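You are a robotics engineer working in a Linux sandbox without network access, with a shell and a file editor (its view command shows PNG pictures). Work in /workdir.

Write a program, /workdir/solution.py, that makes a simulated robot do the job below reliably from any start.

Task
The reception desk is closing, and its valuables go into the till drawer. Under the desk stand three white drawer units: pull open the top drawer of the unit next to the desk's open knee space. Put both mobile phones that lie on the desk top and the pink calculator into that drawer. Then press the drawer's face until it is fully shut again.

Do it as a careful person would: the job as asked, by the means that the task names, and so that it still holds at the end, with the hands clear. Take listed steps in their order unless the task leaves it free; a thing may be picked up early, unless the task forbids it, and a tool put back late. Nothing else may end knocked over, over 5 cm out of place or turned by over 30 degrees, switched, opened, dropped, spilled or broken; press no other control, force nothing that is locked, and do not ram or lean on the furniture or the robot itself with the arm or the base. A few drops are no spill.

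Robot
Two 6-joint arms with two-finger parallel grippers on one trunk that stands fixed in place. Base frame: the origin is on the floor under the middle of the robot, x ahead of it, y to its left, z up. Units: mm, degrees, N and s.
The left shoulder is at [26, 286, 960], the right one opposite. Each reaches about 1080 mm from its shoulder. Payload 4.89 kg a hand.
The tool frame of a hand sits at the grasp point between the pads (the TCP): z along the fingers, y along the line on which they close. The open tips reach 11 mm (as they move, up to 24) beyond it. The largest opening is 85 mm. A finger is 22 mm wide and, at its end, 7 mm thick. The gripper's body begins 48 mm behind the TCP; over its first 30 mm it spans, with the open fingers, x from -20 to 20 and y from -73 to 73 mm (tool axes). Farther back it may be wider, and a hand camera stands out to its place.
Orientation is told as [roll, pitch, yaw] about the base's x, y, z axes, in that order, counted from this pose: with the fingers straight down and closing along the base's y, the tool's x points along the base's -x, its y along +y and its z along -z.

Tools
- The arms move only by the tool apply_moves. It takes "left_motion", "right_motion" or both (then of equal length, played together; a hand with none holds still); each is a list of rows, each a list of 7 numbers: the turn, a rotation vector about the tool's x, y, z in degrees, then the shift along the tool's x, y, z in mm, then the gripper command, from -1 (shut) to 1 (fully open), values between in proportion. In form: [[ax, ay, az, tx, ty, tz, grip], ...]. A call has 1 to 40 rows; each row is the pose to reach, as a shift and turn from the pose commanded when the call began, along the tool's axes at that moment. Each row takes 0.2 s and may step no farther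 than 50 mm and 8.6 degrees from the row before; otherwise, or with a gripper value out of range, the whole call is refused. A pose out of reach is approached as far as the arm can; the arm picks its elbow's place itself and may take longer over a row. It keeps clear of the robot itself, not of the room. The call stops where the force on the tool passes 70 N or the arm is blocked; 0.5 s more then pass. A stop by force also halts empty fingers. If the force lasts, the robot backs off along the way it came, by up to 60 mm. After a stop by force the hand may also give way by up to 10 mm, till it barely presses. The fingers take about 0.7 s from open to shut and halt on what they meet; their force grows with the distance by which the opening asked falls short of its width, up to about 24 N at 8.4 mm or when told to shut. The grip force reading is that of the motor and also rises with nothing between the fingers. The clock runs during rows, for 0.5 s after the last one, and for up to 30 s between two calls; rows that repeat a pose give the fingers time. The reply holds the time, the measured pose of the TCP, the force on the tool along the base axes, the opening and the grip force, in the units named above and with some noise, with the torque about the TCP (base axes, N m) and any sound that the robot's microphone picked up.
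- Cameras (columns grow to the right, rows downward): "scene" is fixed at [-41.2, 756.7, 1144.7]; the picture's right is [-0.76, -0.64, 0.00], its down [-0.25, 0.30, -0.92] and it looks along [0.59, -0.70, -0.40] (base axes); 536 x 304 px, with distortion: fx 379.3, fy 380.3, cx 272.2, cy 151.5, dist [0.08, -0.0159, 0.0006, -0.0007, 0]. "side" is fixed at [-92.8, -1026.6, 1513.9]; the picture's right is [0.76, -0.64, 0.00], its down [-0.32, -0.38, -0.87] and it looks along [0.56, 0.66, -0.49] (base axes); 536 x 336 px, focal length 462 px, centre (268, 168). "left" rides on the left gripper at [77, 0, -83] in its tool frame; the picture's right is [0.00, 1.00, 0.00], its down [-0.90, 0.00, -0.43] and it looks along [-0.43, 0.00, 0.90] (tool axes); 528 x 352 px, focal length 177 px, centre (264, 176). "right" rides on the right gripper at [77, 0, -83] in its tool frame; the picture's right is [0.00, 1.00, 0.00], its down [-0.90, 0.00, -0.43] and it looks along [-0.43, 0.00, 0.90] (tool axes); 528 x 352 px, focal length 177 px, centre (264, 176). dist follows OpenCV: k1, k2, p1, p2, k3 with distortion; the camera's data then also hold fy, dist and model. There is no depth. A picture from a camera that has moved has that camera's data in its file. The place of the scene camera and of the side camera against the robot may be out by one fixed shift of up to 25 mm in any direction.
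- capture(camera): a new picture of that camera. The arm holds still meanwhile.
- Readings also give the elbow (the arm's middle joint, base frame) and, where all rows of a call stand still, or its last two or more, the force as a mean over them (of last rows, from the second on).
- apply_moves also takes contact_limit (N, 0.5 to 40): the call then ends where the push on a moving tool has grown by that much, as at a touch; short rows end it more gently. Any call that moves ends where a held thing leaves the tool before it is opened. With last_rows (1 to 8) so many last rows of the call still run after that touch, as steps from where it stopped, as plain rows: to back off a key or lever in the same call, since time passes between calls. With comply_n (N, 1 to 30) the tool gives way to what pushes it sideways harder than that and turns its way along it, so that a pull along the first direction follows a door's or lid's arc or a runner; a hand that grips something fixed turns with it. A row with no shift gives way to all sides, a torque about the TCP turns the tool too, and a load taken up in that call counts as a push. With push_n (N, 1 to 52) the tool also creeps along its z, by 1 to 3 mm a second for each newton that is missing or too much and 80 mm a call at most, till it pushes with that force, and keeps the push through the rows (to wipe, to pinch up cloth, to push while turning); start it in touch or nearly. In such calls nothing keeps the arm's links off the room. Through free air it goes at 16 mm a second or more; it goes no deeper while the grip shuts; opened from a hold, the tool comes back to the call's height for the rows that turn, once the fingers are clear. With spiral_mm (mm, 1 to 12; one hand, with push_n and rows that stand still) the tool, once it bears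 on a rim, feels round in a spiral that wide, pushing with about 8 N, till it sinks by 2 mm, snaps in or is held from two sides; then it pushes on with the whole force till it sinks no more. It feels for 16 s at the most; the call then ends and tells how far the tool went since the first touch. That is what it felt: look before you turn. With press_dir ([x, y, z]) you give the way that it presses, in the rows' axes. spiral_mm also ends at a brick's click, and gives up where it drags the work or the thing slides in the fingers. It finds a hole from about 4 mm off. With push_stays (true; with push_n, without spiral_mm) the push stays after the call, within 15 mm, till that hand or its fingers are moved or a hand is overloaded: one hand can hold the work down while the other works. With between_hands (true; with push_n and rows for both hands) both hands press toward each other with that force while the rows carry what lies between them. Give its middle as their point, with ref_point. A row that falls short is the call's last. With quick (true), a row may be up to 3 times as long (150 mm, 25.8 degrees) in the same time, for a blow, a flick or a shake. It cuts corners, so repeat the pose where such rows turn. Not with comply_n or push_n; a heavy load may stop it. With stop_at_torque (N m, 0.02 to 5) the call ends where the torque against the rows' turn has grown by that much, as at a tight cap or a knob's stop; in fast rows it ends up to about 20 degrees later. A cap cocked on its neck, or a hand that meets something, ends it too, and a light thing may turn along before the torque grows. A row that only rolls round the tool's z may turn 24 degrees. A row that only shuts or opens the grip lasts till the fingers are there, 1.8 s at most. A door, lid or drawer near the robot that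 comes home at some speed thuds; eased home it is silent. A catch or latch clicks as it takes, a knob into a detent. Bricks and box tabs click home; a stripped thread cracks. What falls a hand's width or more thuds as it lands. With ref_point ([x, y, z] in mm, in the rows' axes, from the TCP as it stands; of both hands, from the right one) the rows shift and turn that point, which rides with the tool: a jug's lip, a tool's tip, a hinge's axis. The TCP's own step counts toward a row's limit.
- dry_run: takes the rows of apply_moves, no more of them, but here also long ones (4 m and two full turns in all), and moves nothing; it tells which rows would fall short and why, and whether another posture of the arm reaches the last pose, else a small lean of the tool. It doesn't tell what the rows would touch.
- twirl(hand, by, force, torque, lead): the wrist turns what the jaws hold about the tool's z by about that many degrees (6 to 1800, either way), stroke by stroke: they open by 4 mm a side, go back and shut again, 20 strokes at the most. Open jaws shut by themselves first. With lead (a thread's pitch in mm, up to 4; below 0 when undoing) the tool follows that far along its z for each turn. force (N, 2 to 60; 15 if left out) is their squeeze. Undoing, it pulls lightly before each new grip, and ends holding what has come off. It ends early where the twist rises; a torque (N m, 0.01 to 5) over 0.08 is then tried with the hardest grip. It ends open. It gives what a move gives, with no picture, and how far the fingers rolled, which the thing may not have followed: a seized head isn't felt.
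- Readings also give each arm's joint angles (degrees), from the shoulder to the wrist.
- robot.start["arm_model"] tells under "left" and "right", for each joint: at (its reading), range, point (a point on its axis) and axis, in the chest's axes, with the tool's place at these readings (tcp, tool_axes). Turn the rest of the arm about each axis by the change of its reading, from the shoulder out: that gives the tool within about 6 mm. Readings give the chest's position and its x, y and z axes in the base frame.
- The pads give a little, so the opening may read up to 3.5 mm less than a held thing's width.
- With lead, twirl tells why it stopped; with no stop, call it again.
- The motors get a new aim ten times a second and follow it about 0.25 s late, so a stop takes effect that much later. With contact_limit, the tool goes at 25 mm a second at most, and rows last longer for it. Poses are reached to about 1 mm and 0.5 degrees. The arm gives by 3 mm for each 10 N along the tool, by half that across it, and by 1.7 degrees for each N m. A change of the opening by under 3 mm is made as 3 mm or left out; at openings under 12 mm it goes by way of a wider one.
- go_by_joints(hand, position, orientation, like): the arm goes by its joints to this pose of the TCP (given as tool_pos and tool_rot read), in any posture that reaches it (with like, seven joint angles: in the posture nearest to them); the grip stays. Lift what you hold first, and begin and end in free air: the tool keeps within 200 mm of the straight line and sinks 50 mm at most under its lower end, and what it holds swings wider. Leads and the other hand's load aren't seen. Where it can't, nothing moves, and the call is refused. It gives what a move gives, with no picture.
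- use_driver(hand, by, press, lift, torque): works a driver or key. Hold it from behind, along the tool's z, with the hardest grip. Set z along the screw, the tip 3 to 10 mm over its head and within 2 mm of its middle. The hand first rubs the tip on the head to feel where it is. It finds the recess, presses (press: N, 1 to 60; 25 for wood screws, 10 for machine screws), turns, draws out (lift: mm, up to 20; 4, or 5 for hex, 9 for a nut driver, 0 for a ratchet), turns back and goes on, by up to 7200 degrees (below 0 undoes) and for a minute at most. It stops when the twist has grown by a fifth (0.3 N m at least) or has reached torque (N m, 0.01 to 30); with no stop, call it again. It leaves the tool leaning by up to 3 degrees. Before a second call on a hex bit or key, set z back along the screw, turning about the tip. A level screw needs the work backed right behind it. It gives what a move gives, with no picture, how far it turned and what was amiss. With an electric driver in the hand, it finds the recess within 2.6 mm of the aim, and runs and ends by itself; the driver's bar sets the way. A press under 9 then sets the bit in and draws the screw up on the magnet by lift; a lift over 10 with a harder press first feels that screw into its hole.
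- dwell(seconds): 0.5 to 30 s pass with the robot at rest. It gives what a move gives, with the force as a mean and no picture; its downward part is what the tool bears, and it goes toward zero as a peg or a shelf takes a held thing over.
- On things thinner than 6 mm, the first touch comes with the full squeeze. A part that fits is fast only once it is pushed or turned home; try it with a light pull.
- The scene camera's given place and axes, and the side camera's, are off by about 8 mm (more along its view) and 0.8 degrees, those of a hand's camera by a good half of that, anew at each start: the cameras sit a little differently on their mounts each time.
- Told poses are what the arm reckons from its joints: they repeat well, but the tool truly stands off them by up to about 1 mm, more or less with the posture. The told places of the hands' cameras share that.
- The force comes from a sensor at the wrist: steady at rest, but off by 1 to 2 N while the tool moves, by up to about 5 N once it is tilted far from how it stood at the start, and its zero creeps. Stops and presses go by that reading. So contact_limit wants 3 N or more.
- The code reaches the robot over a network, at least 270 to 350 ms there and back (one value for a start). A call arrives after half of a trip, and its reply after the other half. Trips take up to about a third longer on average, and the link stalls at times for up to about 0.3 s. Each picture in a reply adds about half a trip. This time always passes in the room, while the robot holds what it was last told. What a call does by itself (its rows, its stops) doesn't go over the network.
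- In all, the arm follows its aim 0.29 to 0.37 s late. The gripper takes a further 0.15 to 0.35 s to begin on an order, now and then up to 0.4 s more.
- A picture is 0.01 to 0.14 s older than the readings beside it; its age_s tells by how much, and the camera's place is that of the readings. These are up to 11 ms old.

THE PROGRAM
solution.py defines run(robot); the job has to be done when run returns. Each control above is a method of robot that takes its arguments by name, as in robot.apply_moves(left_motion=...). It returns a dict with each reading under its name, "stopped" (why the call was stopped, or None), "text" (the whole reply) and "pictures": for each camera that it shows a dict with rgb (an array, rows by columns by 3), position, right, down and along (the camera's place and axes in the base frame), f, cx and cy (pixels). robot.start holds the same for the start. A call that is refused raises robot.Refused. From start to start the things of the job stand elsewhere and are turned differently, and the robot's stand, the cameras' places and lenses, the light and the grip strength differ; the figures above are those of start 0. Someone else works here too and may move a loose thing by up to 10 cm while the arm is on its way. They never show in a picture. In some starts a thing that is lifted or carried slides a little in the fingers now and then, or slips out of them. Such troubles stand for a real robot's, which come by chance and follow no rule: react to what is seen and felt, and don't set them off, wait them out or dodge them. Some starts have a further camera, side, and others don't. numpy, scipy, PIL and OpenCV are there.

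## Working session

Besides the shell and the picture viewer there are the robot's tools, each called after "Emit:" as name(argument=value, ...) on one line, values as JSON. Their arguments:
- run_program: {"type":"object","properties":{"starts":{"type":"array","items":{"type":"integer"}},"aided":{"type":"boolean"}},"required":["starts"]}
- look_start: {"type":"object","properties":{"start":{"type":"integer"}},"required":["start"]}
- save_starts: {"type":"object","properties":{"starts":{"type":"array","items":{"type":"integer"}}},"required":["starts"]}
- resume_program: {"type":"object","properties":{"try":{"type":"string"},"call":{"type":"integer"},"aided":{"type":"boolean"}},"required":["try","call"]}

Start 0 reads:
time: 0.0
left_tool_pos: [537.1, 160.8, 1020.5]
left_tool_rot: [0.0, 0.0, 0.0]
left_contact_force: [0.0, 0.0, 0.0]
left_ft_torque: [0.0, 0.0, 0.0]
left_gripper_width: 85.1
left_grip_force: 0.1
left_joint angles: [14.2, 7.1, 0.0, 100.6, 107.7, 90.0, 14.2]
left_elbow: [109.0, 399.9, 1382.0]
right_tool_pos: [527.3, -297.7, 1028.9]
right_tool_rot: [0.0, 0.0, 0.0]
right_contact_force: [0.0, 0.0, 0.0]
right_ft_torque: [0.0, 0.0, 0.0]
right_gripper_width: 85.1
right_grip_force: 0.0
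right_joint angles: [-1.4, -1.5, 0.0, 108.4, 106.9, 90.0, -1.5]
right_elbow: [49.1, -413.0, 1385.1]
chest position: [0.1, -0.1, 960.3]
chest axes: [[1.0, 0.0, 0.0], [0.0, 1.0, 0.0], [0.0, 0.0, 1.0]]
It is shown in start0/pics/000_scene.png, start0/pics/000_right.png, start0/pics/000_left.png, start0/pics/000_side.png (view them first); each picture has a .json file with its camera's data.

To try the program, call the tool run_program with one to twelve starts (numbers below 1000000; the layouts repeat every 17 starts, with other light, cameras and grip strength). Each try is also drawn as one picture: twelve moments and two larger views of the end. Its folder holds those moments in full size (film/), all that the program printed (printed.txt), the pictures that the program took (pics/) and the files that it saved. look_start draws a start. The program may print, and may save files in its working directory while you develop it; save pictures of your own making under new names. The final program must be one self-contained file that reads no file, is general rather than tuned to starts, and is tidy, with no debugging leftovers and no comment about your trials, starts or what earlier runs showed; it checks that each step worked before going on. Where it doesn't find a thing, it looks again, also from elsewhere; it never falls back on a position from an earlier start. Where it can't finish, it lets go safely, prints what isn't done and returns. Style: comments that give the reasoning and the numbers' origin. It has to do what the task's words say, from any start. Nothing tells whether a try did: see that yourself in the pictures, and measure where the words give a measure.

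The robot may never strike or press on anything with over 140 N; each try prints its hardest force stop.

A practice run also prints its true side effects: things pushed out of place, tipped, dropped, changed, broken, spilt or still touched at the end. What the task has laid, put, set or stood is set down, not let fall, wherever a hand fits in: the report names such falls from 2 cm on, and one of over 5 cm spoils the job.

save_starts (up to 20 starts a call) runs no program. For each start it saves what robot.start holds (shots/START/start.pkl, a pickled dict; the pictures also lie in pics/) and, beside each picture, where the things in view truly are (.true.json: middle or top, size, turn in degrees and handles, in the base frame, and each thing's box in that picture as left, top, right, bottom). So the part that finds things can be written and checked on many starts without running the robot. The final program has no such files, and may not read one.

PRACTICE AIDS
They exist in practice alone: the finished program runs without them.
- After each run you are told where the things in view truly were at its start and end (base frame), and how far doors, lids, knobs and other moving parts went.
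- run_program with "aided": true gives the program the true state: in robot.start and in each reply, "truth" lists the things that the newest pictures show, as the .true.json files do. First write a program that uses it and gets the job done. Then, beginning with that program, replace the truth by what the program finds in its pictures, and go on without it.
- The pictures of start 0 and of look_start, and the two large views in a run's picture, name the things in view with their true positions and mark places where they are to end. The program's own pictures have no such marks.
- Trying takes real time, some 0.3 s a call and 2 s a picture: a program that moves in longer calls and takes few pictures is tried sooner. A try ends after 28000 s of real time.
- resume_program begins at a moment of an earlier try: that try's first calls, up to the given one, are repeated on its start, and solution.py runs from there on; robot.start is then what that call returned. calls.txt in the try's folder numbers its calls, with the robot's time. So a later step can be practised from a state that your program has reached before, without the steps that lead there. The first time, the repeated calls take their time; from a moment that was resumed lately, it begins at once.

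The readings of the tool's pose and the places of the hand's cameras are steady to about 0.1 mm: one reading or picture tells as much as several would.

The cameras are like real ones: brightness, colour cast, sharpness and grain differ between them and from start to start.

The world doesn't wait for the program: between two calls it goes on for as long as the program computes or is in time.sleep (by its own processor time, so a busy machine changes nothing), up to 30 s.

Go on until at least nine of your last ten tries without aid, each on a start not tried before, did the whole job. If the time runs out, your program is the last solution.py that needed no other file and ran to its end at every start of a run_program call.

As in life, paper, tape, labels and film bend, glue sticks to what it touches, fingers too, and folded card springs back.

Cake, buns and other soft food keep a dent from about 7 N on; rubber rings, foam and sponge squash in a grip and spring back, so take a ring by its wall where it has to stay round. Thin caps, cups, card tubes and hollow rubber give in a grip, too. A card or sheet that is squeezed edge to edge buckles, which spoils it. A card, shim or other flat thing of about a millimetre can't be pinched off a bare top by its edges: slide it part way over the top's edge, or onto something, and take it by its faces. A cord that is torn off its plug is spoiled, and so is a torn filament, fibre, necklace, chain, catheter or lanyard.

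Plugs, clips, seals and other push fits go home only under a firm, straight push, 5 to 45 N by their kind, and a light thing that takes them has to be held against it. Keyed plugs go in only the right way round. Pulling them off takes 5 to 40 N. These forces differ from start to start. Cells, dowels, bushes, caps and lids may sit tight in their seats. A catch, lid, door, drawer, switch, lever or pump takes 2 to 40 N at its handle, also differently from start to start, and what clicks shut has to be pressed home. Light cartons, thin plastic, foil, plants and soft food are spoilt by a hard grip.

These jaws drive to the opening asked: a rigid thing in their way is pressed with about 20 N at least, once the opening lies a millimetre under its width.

```bash
cd /workdir; ls -laR . | head -50; cat start0/pics/*.json; nproc; free -g; python3 -c "import numpy, scipy, cv2, PIL; print(numpy.__version__, scipy.__version__, cv2.__version__, PIL.__version__)"; python3 --version; pip list 2>/dev/null
```

```text
.:
total 16
drwxr-xr-x  4 agent agent 4096 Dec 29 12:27 .
drwxr-xr-x 22 root  root  4096 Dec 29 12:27 ..
drwxr-xr-x  2 agent agent 4096 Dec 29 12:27 pics
drwxr-xr-x  3 agent agent 4096 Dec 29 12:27 start0

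./pics:
total 8
drwxr-xr-x 2 agent agent 4096 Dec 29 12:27 .
drwxr-xr-x 4 agent agent 4096 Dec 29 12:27 ..

./start0:
total 12
drwxr-xr-x 3 agent agent 4096 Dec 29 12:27 .
drwxr-xr-x 4 agent agent 4096 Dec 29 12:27 ..
drwxr-xr-x 2 agent agent 4096 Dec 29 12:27 pics

./start0/pics:
total 984
drwxr-xr-x 2 agent agent   4096 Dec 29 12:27 .
drwxr-xr-x 3 agent agent   4096 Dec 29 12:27 ..
-rw-r--r-- 1 agent agent    192 Jan  1  1970 000_left.json
-rw-r--r-- 1 agent agent 245924 Jan  1  1970 000_left.png
-rw-r--r-- 1 agent agent    191 Jan  1  1970 000_right.json
-rw-r--r-- 1 agent agent 215074 Jan  1  1970 000_right.png
-rw-r--r-- 1 agent agent    271 Jan  1  1970 000_scene.json
-rw-r--r-- 1 agent agent 245294 Jan  1  1970 000_scene.png
-rw-r--r-- 1 agent agent    198 Jan  1  1970 000_side.json
-rw-r--r-- 1 agent agent 269122 Jan  1  1970 000_side.png
{"position": [460.6, 160.6, 1103.7], "right": [0.0004, 1.0, 0.0015], "down": [0.9022, -0.001, 0.4313], "along": [0.4313, 0.0012, -0.9022], "f": 176.7, "cx": 264.0, "cy": 176.0, "age_s": 0.018}{"position": [449.6, -297.2, 1112.3], "right": [-0.0, 1.0, 0.002], "down": [0.9023, -0.0008, 0.4312], "along": [0.4312, 0.0018, -0.9023], "f": 176.7, "cx": 264.0, "cy": 176.0, "age_s": 0.018}{"position": [-41.2, 756.7, 1144.7], "right": [-0.7647, -0.6444, 0.0], "down": [-0.2545, 0.302, -0.9187], "along": [0.592, -0.7025, -0.395], "f": 379.3, "cx": 272.2, "cy": 151.5, "fy": 380.3, "dist": [0.08, -0.0159, 0.0006, -0.0007, 0], "model": "radial", "age_s": 0.034}{"position": [-92.8, -1026.6, 1513.9], "right": [0.7648, -0.6443, 0.0], "down": [-0.3184, -0.3779, -0.8694], "along": [0.5601, 0.6649, -0.4941], "f": 461.6, "cx": 268.0, "cy": 168.0, "age_s": 0.037}2
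               total        used        free      shared  buff/cache   available
Mem:               3           0           3           0           0           3
Swap:              0           0           0
2.3.5 1.16.1 4.12.0 12.3.0
Python 3.13.15
```

View /workdir/start0/pics/000_scene.png

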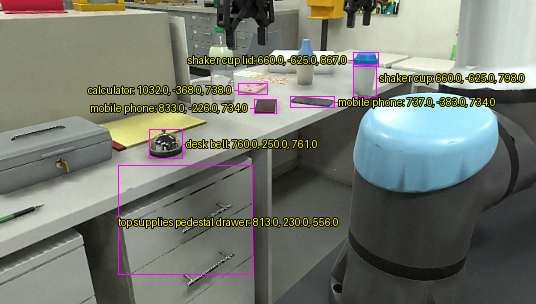

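View /workdir/start0/pics/000_right.png

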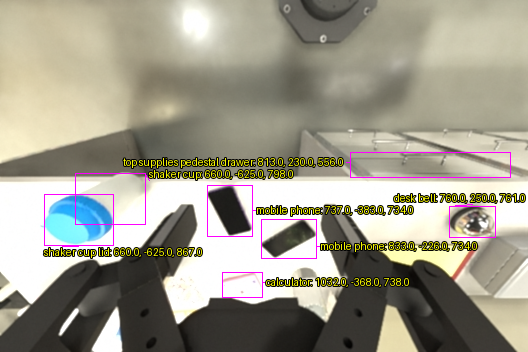

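View /workdir/start0/pics/000_left.png

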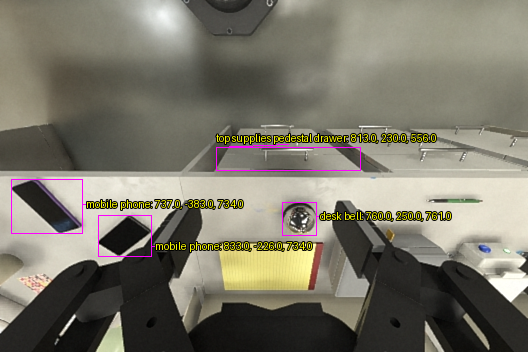

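View /workdir/start0/pics/000_side.png

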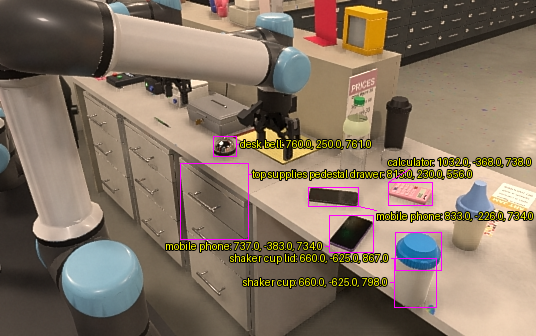

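Emit:
save_starts(starts=[0,1,2,3,4,5,6,7,8,9,10,11,12,13,14,15,16])

```text
shots/0: start.pkl, pics/000_scene.true.json, pics/000_right.true.json, pics/000_left.true.json, pics/000_side.true.json
shots/1: start.pkl, pics/000_scene.true.json, pics/000_right.true.json, pics/000_left.true.json, pics/000_side.true.json
shots/2: start.pkl, pics/000_scene.true.json, pics/000_right.true.json, pics/000_left.true.json, pics/000_side.true.json
shots/3: start.pkl, pics/000_scene.true.json, pics/000_right.true.json, pics/000_left.true.json, pics/000_side.true.json
shots/4: start.pkl, pics/000_scene.true.json, pics/000_right.true.json, pics/000_left.true.json, pics/000_side.true.json
shots/5: start.pkl, pics/000_scene.true.json, pics/000_right.true.json, pics/000_left.true.json, pics/000_side.true.json
shots/6: start.pkl, pics/000_scene.true.json, pics/000_right.true.json, pics/000_left.true.json, pics/000_side.true.json
shots/7: start.pkl, pics/000_scene.true.json, pics/000_right.true.json, pics/000_left.true.json, pics/000_side.true.json
shots/8: start.pkl, pics/000_scene.true.json, pics/000_right.true.json, pics/000_left.true.json, pics/000_side.true.json
shots/9: start.pkl, pics/000_scene.true.json, pics/000_right.true.json, pics/000_left.true.json, pics/000_side.true.json
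shots/10: start.pkl, pics/000_scene.true.json, pics/000_right.true.json, pics/000_left.true.json, pics/000_side.true.json
shots/11: start.pkl, pics/000_scene.true.json, pics/000_right.true.json, pics/000_left.true.json, pics/000_side.true.json
shots/12: start.pkl, pics/000_scene.true.json, pics/000_right.true.json, pics/000_left.true.json, pics/000_side.true.json
shots/13: start.pkl, pics/000_scene.true.json, pics/000_right.true.json, pics/000_left.true.json, pics/000_side.true.json
shots/14: start.pkl, pics/000_scene.true.json, pics/000_right.true.json, pics/000_left.true.json, pics/000_side.true.json
shots/15: start.pkl, pics/000_scene.true.json, pics/000_right.true.json, pics/000_left.true.json, pics/000_side.true.json
shots/16: start.pkl, pics/000_scene.true.json, pics/000_right.true.json, pics/000_left.true.json, pics/000_side.true.json
```

```bash
cd /workdir; ls -R shots/0; for c in scene right left side; do echo $c; cat shots/0/pics/000_$c.true.json; echo; done; python3 -c "
import pickle,pprint
d=pickle.load(open('shots/0/start.pkl','rb'))
for k,v in d.items():
    if k=='pictures':
        for c,p in v.items(): print(c,{a:(b if a!='rgb' else b.shape) for a,b in p.items()})
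    else: print(k); pprint.pprint(v,width=200)
"
```

```text
shots/0:
pics
start.pkl

shots/0/pics:
000_left.json
000_left.png
000_left.true.json
000_right.json
000_right.png
000_right.true.json
000_scene.json
000_scene.png
000_scene.true.json
000_side.json
000_side.png
000_side.true.json
scene
{"time_s": 0.0, "things": [{"name": "top supplies pedestal drawer", "centre": [813.0, 230.0, 556.0], "handles": [[632.0, 230.0, 570.0]], "moves": "slides", "axis": [-1.0, 0.0, 0.0], "now": 0.0, "shut_open": [0.0, 325.0], "box": [118, 165, 252, 274]}, {"name": "mobile phone", "centre": [833.0, -226.0, 734.0], "size": [73.0, 152.0, 9.0], "yaw": 38.0, "tilt": 0, "foot_top_z": [730.0, 739.0], "box": [254, 99, 276, 113]}, {"name": "mobile phone", "centre": [737.0, -383.0, 734.0], "size": [73.0, 152.0, 9.0], "yaw": -72.0, "tilt": 0, "foot_top_z": [730.0, 739.0], "box": [290, 96, 334, 107]}, {"name": "calculator", "centre": [1032.0, -368.0, 738.0], "size": [80.0, 116.0, 16.0], "yaw": -162.0, "tilt": 0, "foot_top_z": [730.0, 746.0], "box": [238, 83, 267, 94]}, {"name": "desk bell", "centre": [760.0, 250.0, 761.0], "size": [85.0, 85.0, 62.0], "yaw": -90.0, "tilt": 0, "foot_top_z": [730.0, 792.0], "box": [149, 129, 182, 158]}, {"name": "shaker cup lid", "centre": [660.0, -625.0, 867.0], "size": [92.0, 92.0, 38.0], "yaw": 90.0, "tilt": 0, "foot_top_z": [848.0, 886.0], "box": [353, 52, 378, 66]}, {"name": "shaker cup", "centre": [660.0, -625.0, 798.0], "size": [84.0, 82.0, 135.0], "yaw": 90.0, "tilt": 0, "foot_top_z": [730.0, 865.0], "box": [353, 64, 376, 96]}]}
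right
{"time_s": 0.0, "things": [{"name": "top supplies pedestal drawer", "centre": [813.0, 230.0, 556.0], "handles": [[632.0, 230.0, 570.0]], "moves": "slides", "axis": [-1.0, 0.0, 0.0], "now": 0.0, "shut_open": [0.0, 325.0], "box": [350, 152, 510, 177]}, {"name": "mobile phone", "centre": [833.0, -226.0, 734.0], "size": [73.0, 152.0, 9.0], "yaw": 38.0, "tilt": 0, "foot_top_z": [730.0, 739.0], "box": [261, 219, 316, 258]}, {"name": "mobile phone", "centre": [737.0, -383.0, 734.0], "size": [73.0, 152.0, 9.0], "yaw": -72.0, "tilt": 0, "foot_top_z": [730.0, 739.0], "box": [207, 185, 252, 236]}, {"name": "calculator", "centre": [1032.0, -368.0, 738.0], "size": [80.0, 116.0, 16.0], "yaw": -162.0, "tilt": 0, "foot_top_z": [730.0, 746.0], "box": [222, 272, 262, 297]}, {"name": "desk bell", "centre": [760.0, 250.0, 761.0], "size": [85.0, 85.0, 62.0], "yaw": -90.0, "tilt": 0, "foot_top_z": [730.0, 792.0], "box": [449, 206, 495, 237]}, {"name": "shaker cup lid", "centre": [660.0, -625.0, 867.0], "size": [92.0, 92.0, 38.0], "yaw": 90.0, "tilt": 0, "foot_top_z": [848.0, 886.0], "box": [44, 194, 113, 245]}, {"name": "shaker cup", "centre": [660.0, -625.0, 798.0], "size": [84.0, 82.0, 135.0], "yaw": 90.0, "tilt": 0, "foot_top_z": [730.0, 865.0], "box": [75, 173, 145, 224]}]}
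left
{"time_s": 0.0, "things": [{"name": "top supplies pedestal drawer", "centre": [813.0, 230.0, 556.0], "handles": [[632.0, 230.0, 570.0]], "moves": "slides", "axis": [-1.0, 0.0, 0.0], "now": 0.0, "shut_open": [0.0, 325.0], "box": [216, 147, 360, 170]}, {"name": "mobile phone", "centre": [833.0, -226.0, 734.0], "size": [73.0, 152.0, 9.0], "yaw": 38.0, "tilt": 0, "foot_top_z": [730.0, 739.0], "box": [98, 215, 151, 256]}, {"name": "mobile phone", "centre": [737.0, -383.0, 734.0], "size": [73.0, 152.0, 9.0], "yaw": -72.0, "tilt": 0, "foot_top_z": [730.0, 739.0], "box": [11, 179, 82, 233]}, {"name": "calculator", "centre": [1032.0, -368.0, 738.0], "size": [80.0, 116.0, 16.0], "yaw": -162.0, "tilt": 0, "foot_top_z": [730.0, 746.0]}, {"name": "desk bell", "centre": [760.0, 250.0, 761.0], "size": [85.0, 85.0, 62.0], "yaw": -90.0, "tilt": 0, "foot_top_z": [730.0, 792.0], "box": [282, 202, 316, 235]}, {"name": "shaker cup lid", "centre": [660.0, -625.0, 867.0], "size": [92.0, 92.0, 38.0], "yaw": 90.0, "tilt": 0, "foot_top_z": [848.0, 886.0]}, {"name": "shaker cup", "centre": [660.0, -625.0, 798.0], "size": [84.0, 82.0, 135.0], "yaw": 90.0, "tilt": 0, "foot_top_z": [730.0, 865.0]}]}
side
{"time_s": 0.0, "things": [{"name": "top supplies pedestal drawer", "centre": [813.0, 230.0, 556.0], "handles": [[632.0, 230.0, 570.0]], "moves": "slides", "axis": [-1.0, 0.0, 0.0], "now": 0.0, "shut_open": [0.0, 325.0], "box": [180, 163, 248, 239]}, {"name": "mobile phone", "centre": [833.0, -226.0, 734.0], "size": [73.0, 152.0, 9.0], "yaw": 38.0, "tilt": 0, "foot_top_z": [730.0, 739.0], "box": [308, 187, 358, 206]}, {"name": "mobile phone", "centre": [737.0, -383.0, 734.0], "size": [73.0, 152.0, 9.0], "yaw": -72.0, "tilt": 0, "foot_top_z": [730.0, 739.0], "box": [329, 215, 373, 252]}, {"name":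 "calculator", "centre": [1032.0, -368.0, 738.0], "size": [80.0, 116.0, 16.0], "yaw": -162.0, "tilt": 0, "foot_top_z": [730.0, 746.0], "box": [388, 182, 432, 205]}, {"name": "desk bell", "centre": [760.0, 250.0, 761.0], "size": [85.0, 85.0, 62.0], "yaw": -90.0, "tilt": 0, "foot_top_z": [730.0, 792.0], "box": [213, 136, 236, 156]}, {"name": "shaker cup lid", "centre": [660.0, -625.0, 867.0], "size": [92.0, 92.0, 38.0], "yaw": 90.0, "tilt": 0, "foot_top_z": [848.0, 886.0], "box": [395, 232, 441, 270]}, {"name": "shaker cup", "centre": [660.0, -625.0, 798.0], "size": [84.0, 82.0, 135.0], "yaw": 90.0, "tilt": 0, "foot_top_z": [730.0, 865.0], "box": [394, 258, 436, 307]}]}
stopped
None
text
('time: 0.0\n'
 'left_tool_pos: [537.1, 160.8, 1020.5]\n'
 'left_tool_rot: [0.0, 0.0, 0.0]\n'
 'left_contact_force: [0.0, 0.0, 0.0]\n'
 'left_ft_torque: [0.0, 0.0, 0.0]\n'
 'left_gripper_width: 85.1\n'
 'left_grip_force: 0.1\n'
 'left_joint angles: [14.2, 7.1, 0.0, 100.6, 107.7, 90.0, 14.2]\n'
 'left_elbow: [109.0, 399.9, 1382.0]\n'
 'right_tool_pos: [527.3, -297.7, 1028.9]\n'
 'right_tool_rot: [0.0, 0.0, 0.0]\n'
 'right_contact_force: [0.0, 0.0, 0.0]\n'
 'right_ft_torque: [0.0, 0.0, 0.0]\n'
 'right_gripper_width: 85.1\n'
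 'right_grip_force: 0.0\n'
 'right_joint angles: [-1.4, -1.5, 0.0, 108.4, 106.9, 90.0, -1.5]\n'
 'right_elbow: [49.1, -413.0, 1385.1]\n'
 'chest position: [0.1, -0.1, 960.3]\n'
 'chest axes: [[1.0, 0.0, 0.0], [0.0, 1.0, 0.0], [0.0, 0.0, 1.0]]')
time
0.0
left_tool_pos
[537.1, 160.8, 1020.5]
left_tool_rot
[0.0, 0.0, 0.0]
left_contact_force
[0.0, 0.0, 0.0]
left_ft_torque
[0.0, 0.0, 0.0]
left_gripper_width
85.1
left_grip_force
0.1
left_joint angles
[14.2, 7.1, 0.0, 100.6, 107.7, 90.0, 14.2]
left_elbow
[109.0, 399.9, 1382.0]
right_tool_pos
[527.3, -297.7, 1028.9]
right_tool_rot
[0.0, 0.0, 0.0]
right_contact_force
[0.0, 0.0, 0.0]
right_ft_torque
[0.0, 0.0, 0.0]
right_gripper_width
85.1
right_grip_force
0.0
right_joint angles
[-1.4, -1.5, 0.0, 108.4, 106.9, 90.0, -1.5]
right_elbow
[49.1, -413.0, 1385.1]
chest position
[0.1, -0.1, 960.3]
chest axes
[[1.0, 0.0, 0.0], [0.0, 1.0, 0.0], [0.0, 0.0, 1.0]]
scene {'position': array([ -41.2,  756.7, 1144.7]), 'right': array([-0.7647, -0.6444,  0.    ]), 'down': array([-0.2545,  0.302 , -0.9187]), 'along': array([ 0.592 , -0.7025, -0.395 ]), 'f': 379.3, 'cx': 272.2, 'cy': 151.5, 'fy': 380.3, 'dist': array([ 0.08  , -0.0159,  0.0006, -0.0007,  0.    ]), 'model': 'radial', 'age_s': 0.034, 'rgb': (304, 536, 3)}
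right {'position': array([ 449.6, -297.2, 1112.3]), 'right': array([-0.   ,  1.   ,  0.002]), 'down': array([ 9.023e-01, -8.000e-04,  4.312e-01]), 'along': array([ 0.4312,  0.0018, -0.9023]), 'f': 176.7, 'cx': 264.0, 'cy': 176.0, 'age_s': 0.018, 'rgb': (352, 528, 3)}
left {'position': array([ 460.6,  160.6, 1103.7]), 'right': array([4.0e-04, 1.0e+00, 1.5e-03]), 'down': array([ 0.9022, -0.001 ,  0.4313]), 'along': array([ 0.4313,  0.0012, -0.9022]), 'f': 176.7, 'cx': 264.0, 'cy': 176.0, 'age_s': 0.018, 'rgb': (352, 528, 3)}
side {'position': array([  -92.8, -1026.6,  1513.9]), 'right': array([ 0.7648, -0.6443,  0.    ]), 'down': array([-0.3184, -0.3779, -0.8694]), 'along': array([ 0.5601,  0.6649, -0.4941]), 'f': 461.6, 'cx': 268.0, 'cy': 168.0, 'age_s': 0.037, 'rgb': (336, 536, 3)}
arm_model
{'left': {'at': [14.2, 7.1, 0.0, 100.59, 107.71, 89.96, 14.21],
          'axis': [[0.0, 0.0, -1.0], [0.2454, 0.9694, 0.0], [0.0, 0.0, 0.0], [0.2454, 0.9694, 0.0], [-0.2454, -0.9694, 0.0], [0.9694, -0.2454, 0.0003], [-0.0001, 0.0007, 1.0]],
          'point': [[60.0, 420.0, 0.0], [26.1, 286.2, 0.0], [26.1, 286.2, 0.0], [109.2, 400.3, 421.7], [471.2, 308.7, 302.6], [440.1, 185.6, 302.6], [537.0, 161.0, 202.7]],
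          'range': [[-170.0, 170.0], [-95.0, 112.0], [0.0, 0.0], [2.0, 164.0], [-66.0, 273.0], [-170.0, 170.0], [-175.0, 175.0]],
          'slides': [False, False, False, False, False, False, False],
          'tcp': [537.1, 160.9, 60.6],
          'tool_axes': [[-1.0, -0.0001, -0.0001], [-0.0001, 1.0, -0.0007], [0.0001, -0.0007, -1.0]]},
 'right': {'at': [-1.44, -1.52, 0.0, 108.42, 106.92, 90.0, -1.46],
           'axis': [[0.0, 0.0, 1.0], [0.0252, 0.9997, 0.0], [0.0, 0.0, 0.0], [0.0252, 0.9997, 0.0], [-0.0252, -0.9997, 0.0], [-0.9997, 0.0252, -0.0003], [0.0003, 0.0, -1.0]],
           'point': [[60.0, -420.0, 0.0], [63.5, -282.0, 0.0], [63.5, -282.0, 0.0], [48.9, -412.7, 424.9], [423.9, -422.2, 310.9], [427.1, -295.2, 310.9], [527.1, -297.7, 210.9]],
           'range': [[-170.0, 170.0], [-95.0, 112.0], [0.0, 0.0], [2.0, 164.0], [-66.0, 273.0], [-170.0, 170.0], [-175.0, 175.0]],
           'slides': [False, False, False, False, False, False, False],
           'tcp': [527.1, -297.7, 68.8],
           'tool_axes': [[-1.0, -0.0002, -0.0003], [-0.0002, 1.0, 0.0], [0.0003, 0.0, -1.0]]}}
```

```bash
cd /workdir; mkdir -p dev; cat > dev/summ.py <<'E'
import pickle,json,glob,sys
import numpy as np, cv2
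def things(s):
    T={}
    for c in ['scene','right','left','side']:
        try: j=json.load(open(f'shots/{s}/pics/000_{c}.true.json'))
        except: continue
        for t in j['things']:
            T[(t['name'],tuple(t['centre']))]=t
    return list(T.values())
if __name__=='__main__':
  for s in map(int,sys.argv[1:]):
    d=pickle.load(open(f'shots/{s}/start.pkl','rb'))
    print('==',s,list(d['pictures']),d['left_tool_pos'],d['right_tool_pos'],d['left_tool_rot'],d['right_tool_rot'],d['chest position'])
    for t in things(s):
        print('   ',t['name'],t['centre'],t.get('size'),t.get('yaw'),t.get('handles',''),t.get('axis',''),t.get('shut_open',''))
E
python3 dev/summ.py $(seq 0 16)
```

```text
== 0 ['scene', 'right', 'left', 'side'] [537.1, 160.8, 1020.5] [527.3, -297.7, 1028.9] [0.0, 0.0, 0.0] [0.0, 0.0, 0.0] [0.1, -0.1, 960.3]
    top supplies pedestal drawer [813.0, 230.0, 556.0] None None [[632.0, 230.0, 570.0]] [-1.0, 0.0, 0.0] [0.0, 325.0]
    mobile phone [833.0, -226.0, 734.0] [73.0, 152.0, 9.0] 38.0   
    mobile phone [737.0, -383.0, 734.0] [73.0, 152.0, 9.0] -72.0   
    calculator [1032.0, -368.0, 738.0] [80.0, 116.0, 16.0] -162.0   
    desk bell [760.0, 250.0, 761.0] [85.0, 85.0, 62.0] -90.0   
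    shaker cup lid [660.0, -625.0, 867.0] [92.0, 92.0, 38.0] 90.0   
    shaker cup [660.0, -625.0, 798.0] [84.0, 82.0, 135.0] 90.0   
== 1 ['scene', 'right', 'left', 'side'] [643.8, 220.9, 942.5] [576.7, -176.4, 950.7] [0.0, 0.0, 0.0] [0.0, 0.1, -0.1] [0.1, 0.1, 959.9]
    top supplies pedestal drawer [813.0, 280.0, 556.0] None None [[632.0, 280.0, 570.0]] [-1.0, 0.0, 0.0] [0.0, 325.0]
    mobile phone [841.0, -84.0, 734.0] [73.0, 152.0, 9.0] -71.0   
    mobile phone [732.0, -327.0, 734.0] [73.0, 152.0, 9.0] 143.0   
    calculator [1030.0, -335.0, 738.0] [80.0, 116.0, 16.0] -57.0   
    desk bell [760.0, 300.0, 761.0] [85.0, 85.0, 62.0] -90.0   
    notepad [960.0, 230.0, 734.0] [210.0, 297.0, 8.0] 0.0   
    cash box key [812.0, 535.0, 760.0] None None [[794.0, 530.0, 763.0]] [1.0, 0.0, 0.0] [0.0, 90.0]
    shaker cup lid [660.0, -575.0, 867.0] [92.0, 92.0, 38.0] 90.0   
    lid [991.0, -115.0, 993.0] [34.0, 34.0, 16.0] 90.0   
    cash box lid [897.0, 530.0, 806.0] None None [[813.0, 530.0, 790.0]] [0.0, 1.0, 0.0] [0.0, 105.0]
    water bottle [991.0, -115.0, 864.0] [84.0, 84.0, 268.0] 90.0   
    shaker cup [660.0, -575.0, 798.0] [84.0, 82.0, 135.0] 90.0   
    cash box [900.0, 530.0, 756.0] [250.0, 168.0, 53.0] -90.0   
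== 2 ['scene', 'right', 'left', 'side'] [558.5, 225.9, 1030.4] [540.3, -243.9, 979.5] [-0.1, 0.0, 0.1] [0.0, 0.0, -0.1] [-0.1, 0.2, 959.9]
    top supplies pedestal drawer [813.0, 230.0, 556.0] None None [[632.0, 230.0, 570.0]] [-1.0, 0.0, 0.0] [0.0, 325.0]
    mobile phone [883.0, -285.0, 734.0] [73.0, 152.0, 9.0] 170.0   
    mobile phone [734.0, -323.0, 734.0] [73.0, 152.0, 9.0] -136.0   
    calculator [887.0, -484.0, 738.0] [80.0, 116.0, 16.0] -10.0   
    desk bell [760.0, 250.0, 761.0] [85.0, 85.0, 62.0] -90.0   
    shaker cup lid [660.0, -625.0, 867.0] [92.0, 92.0, 38.0] 90.0   
    shaker cup [660.0, -625.0, 798.0] [84.0, 82.0, 135.0] 90.0   
== 3 ['scene', 'right', 'left', 'side'] [546.1, 125.5, 955.9] [663.8, -342.5, 939.8] [0.0, 0.0, 0.0] [0.0, 0.0, 0.1] [0.1, 0.1, 959.9]
    top supplies pedestal drawer [813.0, 180.0, 556.0] None None [[632.0, 180.0, 570.0]] [-1.0, 0.0, 0.0] [0.0, 325.0]
    mobile phone [1037.0, -458.0, 734.0] [73.0, 152.0, 9.0] 64.0   
    mobile phone [721.0, -507.0, 734.0] [73.0, 152.0, 9.0] 152.0   
    calculator [872.0, -311.0, 738.0] [80.0, 116.0, 16.0] -98.0   
    desk bell [760.0, 200.0, 761.0] [85.0, 85.0, 62.0] -90.0   
    shaker cup lid [660.0, -675.0, 867.0] [92.0, 92.0, 38.0] 90.0   
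    lid [991.0, -215.0, 993.0] [34.0, 34.0, 16.0] 90.0   
    shaker cup [660.0, -675.0, 798.0] [84.0, 82.0, 135.0] 90.0   
    water bottle [991.0, -215.0, 864.0] [84.0, 84.0, 268.0] 90.0   
    drink flask lid [938.0, -657.0, 878.0] [88.0, 88.0, 80.0] 90.0   
    drink flask [938.0, -657.0, 793.0] [80.0, 78.0, 125.0] 90.0   
== 4 ['scene', 'right', 'left', 'side'] [537.1, 161.4, 980.2] [609.9, -232.1, 926.3] [0.1, -0.1, 0.0] [0.0, 0.0, 0.0] [0.0, 0.1, 960.0]
    top supplies pedestal drawer [813.0, 280.0, 556.0] None None [[632.0, 280.0, 570.0]] [-1.0, 0.0, 0.0] [0.0, 325.0]
    mobile phone [1034.0, -337.0, 734.0] [73.0, 152.0, 9.0] -106.0   
    mobile phone [719.0, -218.0, 734.0] [73.0, 152.0, 9.0] -33.0   
    calculator [782.0, -501.0, 738.0] [80.0, 116.0, 16.0] 138.0   
    desk bell [760.0, 300.0, 761.0] [85.0, 85.0, 62.0] -90.0   
    shaker cup lid [660.0, -575.0, 867.0] [92.0, 92.0, 38.0] 90.0   
    shaker cup [660.0, -575.0, 798.0] [84.0, 82.0, 135.0] 90.0   
    lid [991.0, -116.0, 993.0] [34.0, 34.0, 16.0] 90.0   
    water bottle [991.0, -116.0, 864.0] [84.0, 84.0, 268.0] 90.0   
== 5 ['scene', 'right', 'left', 'side'] [642.6, 74.3, 935.7] [612.4, -470.4, 995.0] [0.0, 0.0, 0.1] [0.0, 0.0, 0.0] [-0.1, 0.0, 960.0]
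    top supplies pedestal drawer [813.0, 130.0, 556.0] None None [[632.0, 130.0, 570.0]] [-1.0, 0.0, 0.0] [0.0, 325.0]
    mobile phone [858.0, -267.0, 734.0] [73.0, 152.0, 9.0] -171.0   
    mobile phone [714.0, -450.0, 734.0] [73.0, 152.0, 9.0] -138.0   
    calculator [892.0, -594.0, 738.0] [80.0, 116.0, 16.0] 104.0   
    desk bell [760.0, 150.0, 761.0] [85.0, 85.0, 62.0] -90.0   
    shaker cup lid [660.0, -725.0, 867.0] [92.0, 92.0, 38.0] 90.0   
    shaker cup [660.0, -725.0, 798.0] [84.0, 82.0, 135.0] 90.0   
    notepad [960.0, 80.0, 734.0] [210.0, 297.0, 8.0] 0.0   
    cash box key [813.0, 385.0, 760.0] None None [[794.0, 380.0, 763.0]] [1.0, 0.0, 0.0] [0.0, 90.0]
    cash box lid [897.0, 380.0, 806.0] None None [[813.0, 380.0, 790.0]] [0.0, 1.0, 0.0] [0.0, 105.0]
    drink flask lid [938.0, -707.0, 878.0] [88.0, 88.0, 80.0] 90.0   
    lid [991.0, -265.0, 993.0] [34.0, 34.0, 16.0] 90.0   
    cash box [900.0, 380.0, 756.0] [250.0, 168.0, 53.0] -90.0   
== 6 ['scene', 'right', 'left', 'side'] [670.5, 138.3, 1004.8] [612.1, -470.3, 964.8] [0.0, -0.1, -0.1] [0.0, 0.0, 0.0] [-0.0, -0.0, 959.9]
    top supplies pedestal drawer [813.0, 180.0, 556.0] None None [[632.0, 180.0, 570.0]] [-1.0, 0.0, 0.0] [0.0, 325.0]
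    mobile phone [1106.0, -459.0, 734.0] [73.0, 152.0, 9.0] -125.0   
    mobile phone [710.0, -270.0, 734.0] [73.0, 152.0, 9.0] -138.0   
    calculator [715.0, -546.0, 738.0] [80.0, 116.0, 16.0] -155.0   
    shaker cup lid [660.0, -675.0, 867.0] [92.0, 92.0, 38.0] 90.0   
    shaker cup [660.0, -675.0, 798.0] [84.0, 82.0, 135.0] 90.0   
    desk bell [760.0, 200.0, 761.0] [85.0, 85.0, 62.0] -90.0   
    drink flask lid [938.0, -657.0, 878.0] [88.0, 88.0, 80.0] 90.0   
    notepad [960.0, 130.0, 734.0] [210.0, 297.0, 8.0] 0.0   
    cash box key [812.0, 435.0, 760.0] None None [[794.0, 430.0, 763.0]] [1.0, 0.0, 0.0] [0.0, 90.0]
    drink flask [938.0, -657.0, 793.0] [80.0, 78.0, 125.0] 90.0   
    cash box lid [897.0, 430.0, 806.0] None None [[813.0, 430.0, 790.0]] [0.0, 1.0, 0.0] [0.0, 105.0]
== 7 ['scene', 'right', 'left', 'side'] [568.1, 227.4, 1020.2] [608.5, -407.0, 937.8] [0.0, -0.1, 0.0] [0.0, 0.0, 0.0] [0.1, 0.2, 959.9]
    top supplies pedestal drawer [813.0, 230.0, 556.0] None None [[632.0, 230.0, 570.0]] [-1.0, 0.0, 0.0] [0.0, 325.0]
    mobile phone [1004.0, -310.0, 734.0] [73.0, 152.0, 9.0] 122.0   
    mobile phone [762.0, -402.0, 734.0] [73.0, 152.0, 9.0] 16.0   
    calculator [928.0, -466.0, 738.0] [80.0, 116.0, 16.0] 79.0   
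    shaker cup lid [660.0, -625.0, 867.0] [92.0, 92.0, 38.0] 90.0   
    shaker cup [660.0, -625.0, 798.0] [84.0, 82.0, 135.0] 90.0   
    desk bell [760.0, 250.0, 761.0] [85.0, 85.0, 62.0] -90.0   
    drink flask lid [938.0, -608.0, 878.0] [88.0, 88.0, 80.0] 90.0   
    drink flask [938.0, -608.0, 793.0] [80.0, 78.0, 125.0] 90.0   
    cash box key [813.0, 485.0, 760.0] None None [[794.0, 480.0, 763.0]] [1.0, 0.0, 0.0] [0.0, 90.0]
== 8 ['scene', 'right', 'left', 'side'] [552.4, 94.6, 1003.3] [707.1, -365.3, 948.8] [0.0, 0.0, 0.0] [0.0, 0.0, 0.0] [-0.0, 0.2, 960.0]
    top supplies pedestal drawer [813.0, 180.0, 556.0] None None [[632.0, 180.0, 570.0]] [-1.0, 0.0, 0.0] [0.0, 325.0]
    mobile phone [807.0, -199.0, 734.0] [73.0, 152.0, 9.0] -48.0   
    mobile phone [757.0, -446.0, 734.0] [73.0, 152.0, 9.0] 18.0   
    calculator [907.0, -534.0, 738.0] [80.0, 116.0, 16.0] 78.0   
    shaker cup lid [660.0, -675.0, 867.0] [92.0, 92.0, 38.0] 90.0   
    lid [991.0, -216.0, 993.0] [34.0, 34.0, 16.0] 90.0   
    water bottle [991.0, -216.0, 864.0] [84.0, 84.0, 268.0] 90.0   
    desk bell [760.0, 200.0, 761.0] [85.0, 85.0, 62.0] -90.0   
    shaker cup [660.0, -675.0, 798.0] [84.0, 82.0, 135.0] 90.0   
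    drink flask lid [938.0, -658.0, 878.0] [88.0, 88.0, 80.0] 90.0   
    drink flask [938.0, -658.0, 793.0] [80.0, 78.0, 125.0] 90.0   
== 9 ['scene', 'right', 'left', 'side'] [531.1, 179.6, 1022.7] [522.9, -203.7, 1029.4] [-0.1, 0.0, 0.1] [0.0, 0.1, -0.1] [0.0, 0.0, 959.9]
    top supplies pedestal drawer [813.0, 230.0, 556.0] None None [[632.0, 230.0, 570.0]] [-1.0, 0.0, 0.0] [0.0, 325.0]
    mobile phone [781.0, -179.0, 734.0] [73.0, 152.0, 9.0] -65.0   
    mobile phone [733.0, -483.0, 734.0] [73.0, 152.0, 9.0] 38.0   
    calculator [985.0, -290.0, 738.0] [80.0, 116.0, 16.0] -53.0   
    desk bell [760.0, 250.0, 761.0] [85.0, 85.0, 62.0] -90.0   
== 10 ['scene', 'right', 'left', 'side'] [551.2, 103.0, 940.8] [565.4, -295.8, 1014.5] [0.0, 0.0, 0.0] [0.1, 0.1, 0.3] [-0.1, -0.1, 959.9]
    top supplies pedestal drawer [813.0, 230.0, 556.0] None None [[632.0, 230.0, 570.0]] [-1.0, 0.0, 0.0] [0.0, 325.0]
    mobile phone [839.0, -229.0, 734.0] [73.0, 152.0, 9.0] 168.0   
    mobile phone [718.0, -481.0, 734.0] [73.0, 152.0, 9.0] 31.0   
    calculator [900.0, -484.0, 738.0] [80.0, 116.0, 16.0] 107.0   
    desk bell [760.0, 250.0, 761.0] [85.0, 85.0, 62.0] -90.0   
    shaker cup lid [660.0, -625.0, 867.0] [92.0, 92.0, 38.0] 90.0   
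    shaker cup [660.0, -625.0, 798.0] [84.0, 82.0, 135.0] 90.0   
    lid [991.0, -166.0, 993.0] [34.0, 34.0, 16.0] 90.0   
== 11 ['scene', 'right', 'left', 'side'] [688.2, 264.5, 1021.1] [592.9, -412.9, 1006.9] [0.0, -0.1, 0.0] [0.0, 0.0, 0.0] [0.0, -0.0, 960.1]
    top supplies pedestal drawer [813.0, 230.0, 556.0] None None [[632.0, 230.0, 570.0]] [-1.0, 0.0, 0.0] [0.0, 325.0]
    mobile phone [978.0, -343.0, 734.0] [73.0, 152.0, 9.0] -108.0   
    mobile phone [762.0, -414.0, 734.0] [73.0, 152.0, 9.0] 171.0   
    calculator [905.0, -474.0, 738.0] [80.0, 116.0, 16.0] -70.0   
    shaker cup lid [660.0, -625.0, 867.0] [92.0, 92.0, 38.0] 90.0   
    desk bell [760.0, 250.0, 761.0] [85.0, 85.0, 62.0] -90.0   
    shaker cup [660.0, -625.0, 798.0] [84.0, 82.0, 135.0] 90.0   
    cash box key [813.0, 485.0, 760.0] None None [[794.0, 480.0, 763.0]] [1.0, 0.0, 0.0] [0.0, 90.0]
    cash box lid [897.0, 480.0, 806.0] None None [[813.0, 480.0, 790.0]] [0.0, 1.0, 0.0] [0.0, 105.0]
    notepad [960.0, 180.0, 734.0] [210.0, 297.0, 8.0] 0.0   
    cash box [900.0, 480.0, 756.0] [250.0, 168.0, 53.0] -90.0   
    drink flask lid [938.0, -608.0, 878.0] [88.0, 88.0, 80.0] 90.0   
== 12 ['scene', 'right', 'left', 'side'] [588.2, 151.4, 965.7] [565.1, -482.7, 1006.2] [0.0, 0.0, 0.0] [0.0, -0.1, 0.0] [0.0, -0.2, 960.0]
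    top supplies pedestal drawer [813.0, 130.0, 556.0] None None [[632.0, 130.0, 570.0]] [-1.0, 0.0, 0.0] [0.0, 325.0]
    mobile phone [1051.0, -550.0, 734.0] [73.0, 152.0, 9.0] 85.0   
    mobile phone [815.0, -378.0, 734.0] [73.0, 152.0, 9.0] 116.0   
    calculator [1029.0, -421.0, 738.0] [80.0, 116.0, 16.0] 29.0   
    desk bell [760.0, 150.0, 761.0] [85.0, 85.0, 62.0] -90.0   
    shaker cup lid [660.0, -725.0, 867.0] [92.0, 92.0, 38.0] 90.0   
    shaker cup [660.0, -725.0, 798.0] [84.0, 82.0, 135.0] 90.0   
    cash box key [813.0, 385.0, 760.0] None None [[794.0, 380.0, 763.0]] [1.0, 0.0, 0.0] [0.0, 90.0]
    cash box lid [897.0, 380.0, 806.0] None None [[813.0, 380.0, 790.0]] [0.0, 1.0, 0.0] [0.0, 105.0]
    notepad [960.0, 80.0, 734.0] [210.0, 297.0, 8.0] 0.0   
    cash box [900.0, 380.0, 756.0] [250.0, 168.0, 53.0] -90.0   
== 13 ['scene', 'right', 'left', 'side'] [627.1, 218.7, 958.8] [583.1, -346.0, 1024.8] [0.0, 0.0, 0.0] [0.0, 0.0, 0.0] [-0.0, -0.2, 959.9]
    top supplies pedestal drawer [813.0, 230.0, 556.0] None None [[632.0, 230.0, 570.0]] [-1.0, 0.0, 0.0] [0.0, 325.0]
    mobile phone [1115.0, -346.0, 734.0] [73.0, 152.0, 9.0] -81.0   
    mobile phone [763.0, -299.0, 734.0] [73.0, 152.0, 9.0] -82.0   
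    calculator [861.0, -488.0, 738.0] [80.0, 116.0, 16.0] -81.0   
    desk bell [760.0, 250.0, 761.0] [85.0, 85.0, 62.0] -90.0   
    shaker cup lid [660.0, -625.0, 867.0] [92.0, 92.0, 38.0] 90.0   
    shaker cup [660.0, -625.0, 798.0] [84.0, 82.0, 135.0] 90.0   
    cash box key [812.0, 485.0, 760.0] None None [[794.0, 480.0, 763.0]] [1.0, 0.0, 0.0] [0.0, 90.0]
    notepad [960.0, 180.0, 734.0] [210.0, 297.0, 8.0] 0.0   
    cash box lid [897.0, 480.0, 806.0] None None [[813.0, 480.0, 790.0]] [0.0, 1.0, 0.0] [0.0, 105.0]
    cash box [900.0, 480.0, 756.0] [250.0, 168.0, 53.0] -90.0   
    lid [991.0, -165.0, 993.0] [34.0, 34.0, 16.0] 90.0   
== 14 ['scene', 'right', 'left', 'side'] [641.2, 84.2, 938.8] [558.2, -499.8, 1031.9] [0.0, 0.1, 0.1] [0.0, 0.0, 0.0] [0.0, -0.1, 960.1]
    top supplies pedestal drawer [763.0, 130.0, 556.0] None None [[582.0, 130.0, 570.0]] [-1.0, 0.0, 0.0] [0.0, 325.0]
    mobile phone [1076.0, -520.0, 734.0] [73.0, 152.0, 9.0] -102.0   
    mobile phone [696.0, -331.0, 734.0] [73.0, 152.0, 9.0] -142.0   
    calculator [698.0, -603.0, 738.0] [80.0, 116.0, 16.0] -81.0   
    desk bell [710.0, 150.0, 761.0] [85.0, 85.0, 62.0] -90.0   
    shaker cup lid [610.0, -725.0, 867.0] [92.0, 92.0, 38.0] 90.0   
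    shaker cup [610.0, -725.0, 798.0] [84.0, 82.0, 135.0] 90.0   
    notepad [910.0, 80.0, 734.0] [210.0, 297.0, 8.0] 0.0   
    cash box key [763.0, 385.0, 760.0] None None [[744.0, 380.0, 763.0]] [1.0, 0.0, 0.0] [0.0, 90.0]
    cash box lid [847.0, 380.0, 806.0] None None [[763.0, 380.0, 790.0]] [0.0, 1.0, 0.0] [0.0, 105.0]
    cash box [850.0, 380.0, 756.0] [250.0, 168.0, 53.0] -90.0   
    drink flask lid [888.0, -707.0, 878.0] [88.0, 88.0, 80.0] 90.0   
== 15 ['scene', 'right', 'left', 'side'] [548.6, 114.6, 1008.5] [534.7, -348.7, 1021.2] [0.0, 0.0, 0.0] [0.0, 0.0, 0.0] [-0.1, -0.0, 960.1]
    top supplies pedestal drawer [813.0, 180.0, 556.0] None None [[632.0, 180.0, 570.0]] [-1.0, 0.0, 0.0] [0.0, 325.0]
    mobile phone [1034.0, -447.0, 734.0] [73.0, 152.0, 9.0] 85.0   
    mobile phone [748.0, -518.0, 734.0] [73.0, 152.0, 9.0] -76.0   
    calculator [795.0, -329.0, 738.0] [80.0, 116.0, 16.0] 154.0   
    desk bell [760.0, 200.0, 761.0] [85.0, 85.0, 62.0] -90.0   
    shaker cup lid [660.0, -675.0, 867.0] [92.0, 92.0, 38.0] 90.0   
    shaker cup [660.0, -675.0, 798.0] [84.0, 82.0, 135.0] 90.0   
== 16 ['scene', 'right', 'left', 'side'] [642.7, 76.0, 972.8] [569.2, -396.3, 1026.5] [0.0, -0.1, 0.0] [-0.1, 0.0, 0.1] [0.1, 0.1, 960.0]
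    top supplies pedestal drawer [813.0, 180.0, 556.0] None None [[632.0, 180.0, 570.0]] [-1.0, 0.0, 0.0] [0.0, 325.0]
    mobile phone [1009.0, -469.0, 734.0] [73.0, 152.0, 9.0] -125.0   
    mobile phone [772.0, -585.0, 734.0] [73.0, 152.0, 9.0] 168.0   
    calculator [799.0, -329.0, 738.0] [80.0, 116.0, 16.0] -79.0   
    desk bell [760.0, 200.0, 761.0] [85.0, 85.0, 62.0] -90.0   
    shaker cup lid [660.0, -675.0, 867.0] [92.0, 92.0, 38.0] 90.0   
    shaker cup [660.0, -675.0, 798.0] [84.0, 82.0, 135.0] 90.0   
    notepad [960.0, 130.0, 734.0] [210.0, 297.0, 8.0] 0.0   
    cash box key [812.0, 435.0, 760.0] None None [[794.0, 430.0, 763.0]] [1.0, 0.0, 0.0] [0.0, 90.0]
```

```bash
cd /workdir; cat > dev/mont.py <<'E'
import pickle,sys,numpy as np,cv2
def mont(ims,cols,out,labels=None):
    h=max(i.shape[0] for i in ims); w=max(i.shape[1] for i in ims)
    rows=(len(ims)+cols-1)//cols
    M=np.zeros((rows*h,cols*w,3),np.uint8)
    for k,i in enumerate(ims):
        r,c=divmod(k,cols); M[r*h:r*h+i.shape[0],c*w:c*w+i.shape[1]]=i
        if labels: cv2.putText(M,str(labels[k]),(c*w+4,r*h+16),0,0.55,(255,0,0),2)
    cv2.imwrite(out,M[...,::-1])
if __name__=='__main__':
    for cam in ['scene','side','left','right']:
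      for part,rng in enumerate([range(0,9),range(9,17)]):
        ims=[];L=[]
        for s in rng:
            d=pickle.load(open(f'shots/{s}/start.pkl','rb'))
            if cam in d['pictures']: ims.append(d['pictures'][cam]['rgb']);L.append(s)
        mont(ims,3,f'dev/m_{cam}{part}.png',L)
E
python3 dev/mont.py
```

```text
(no output)
```

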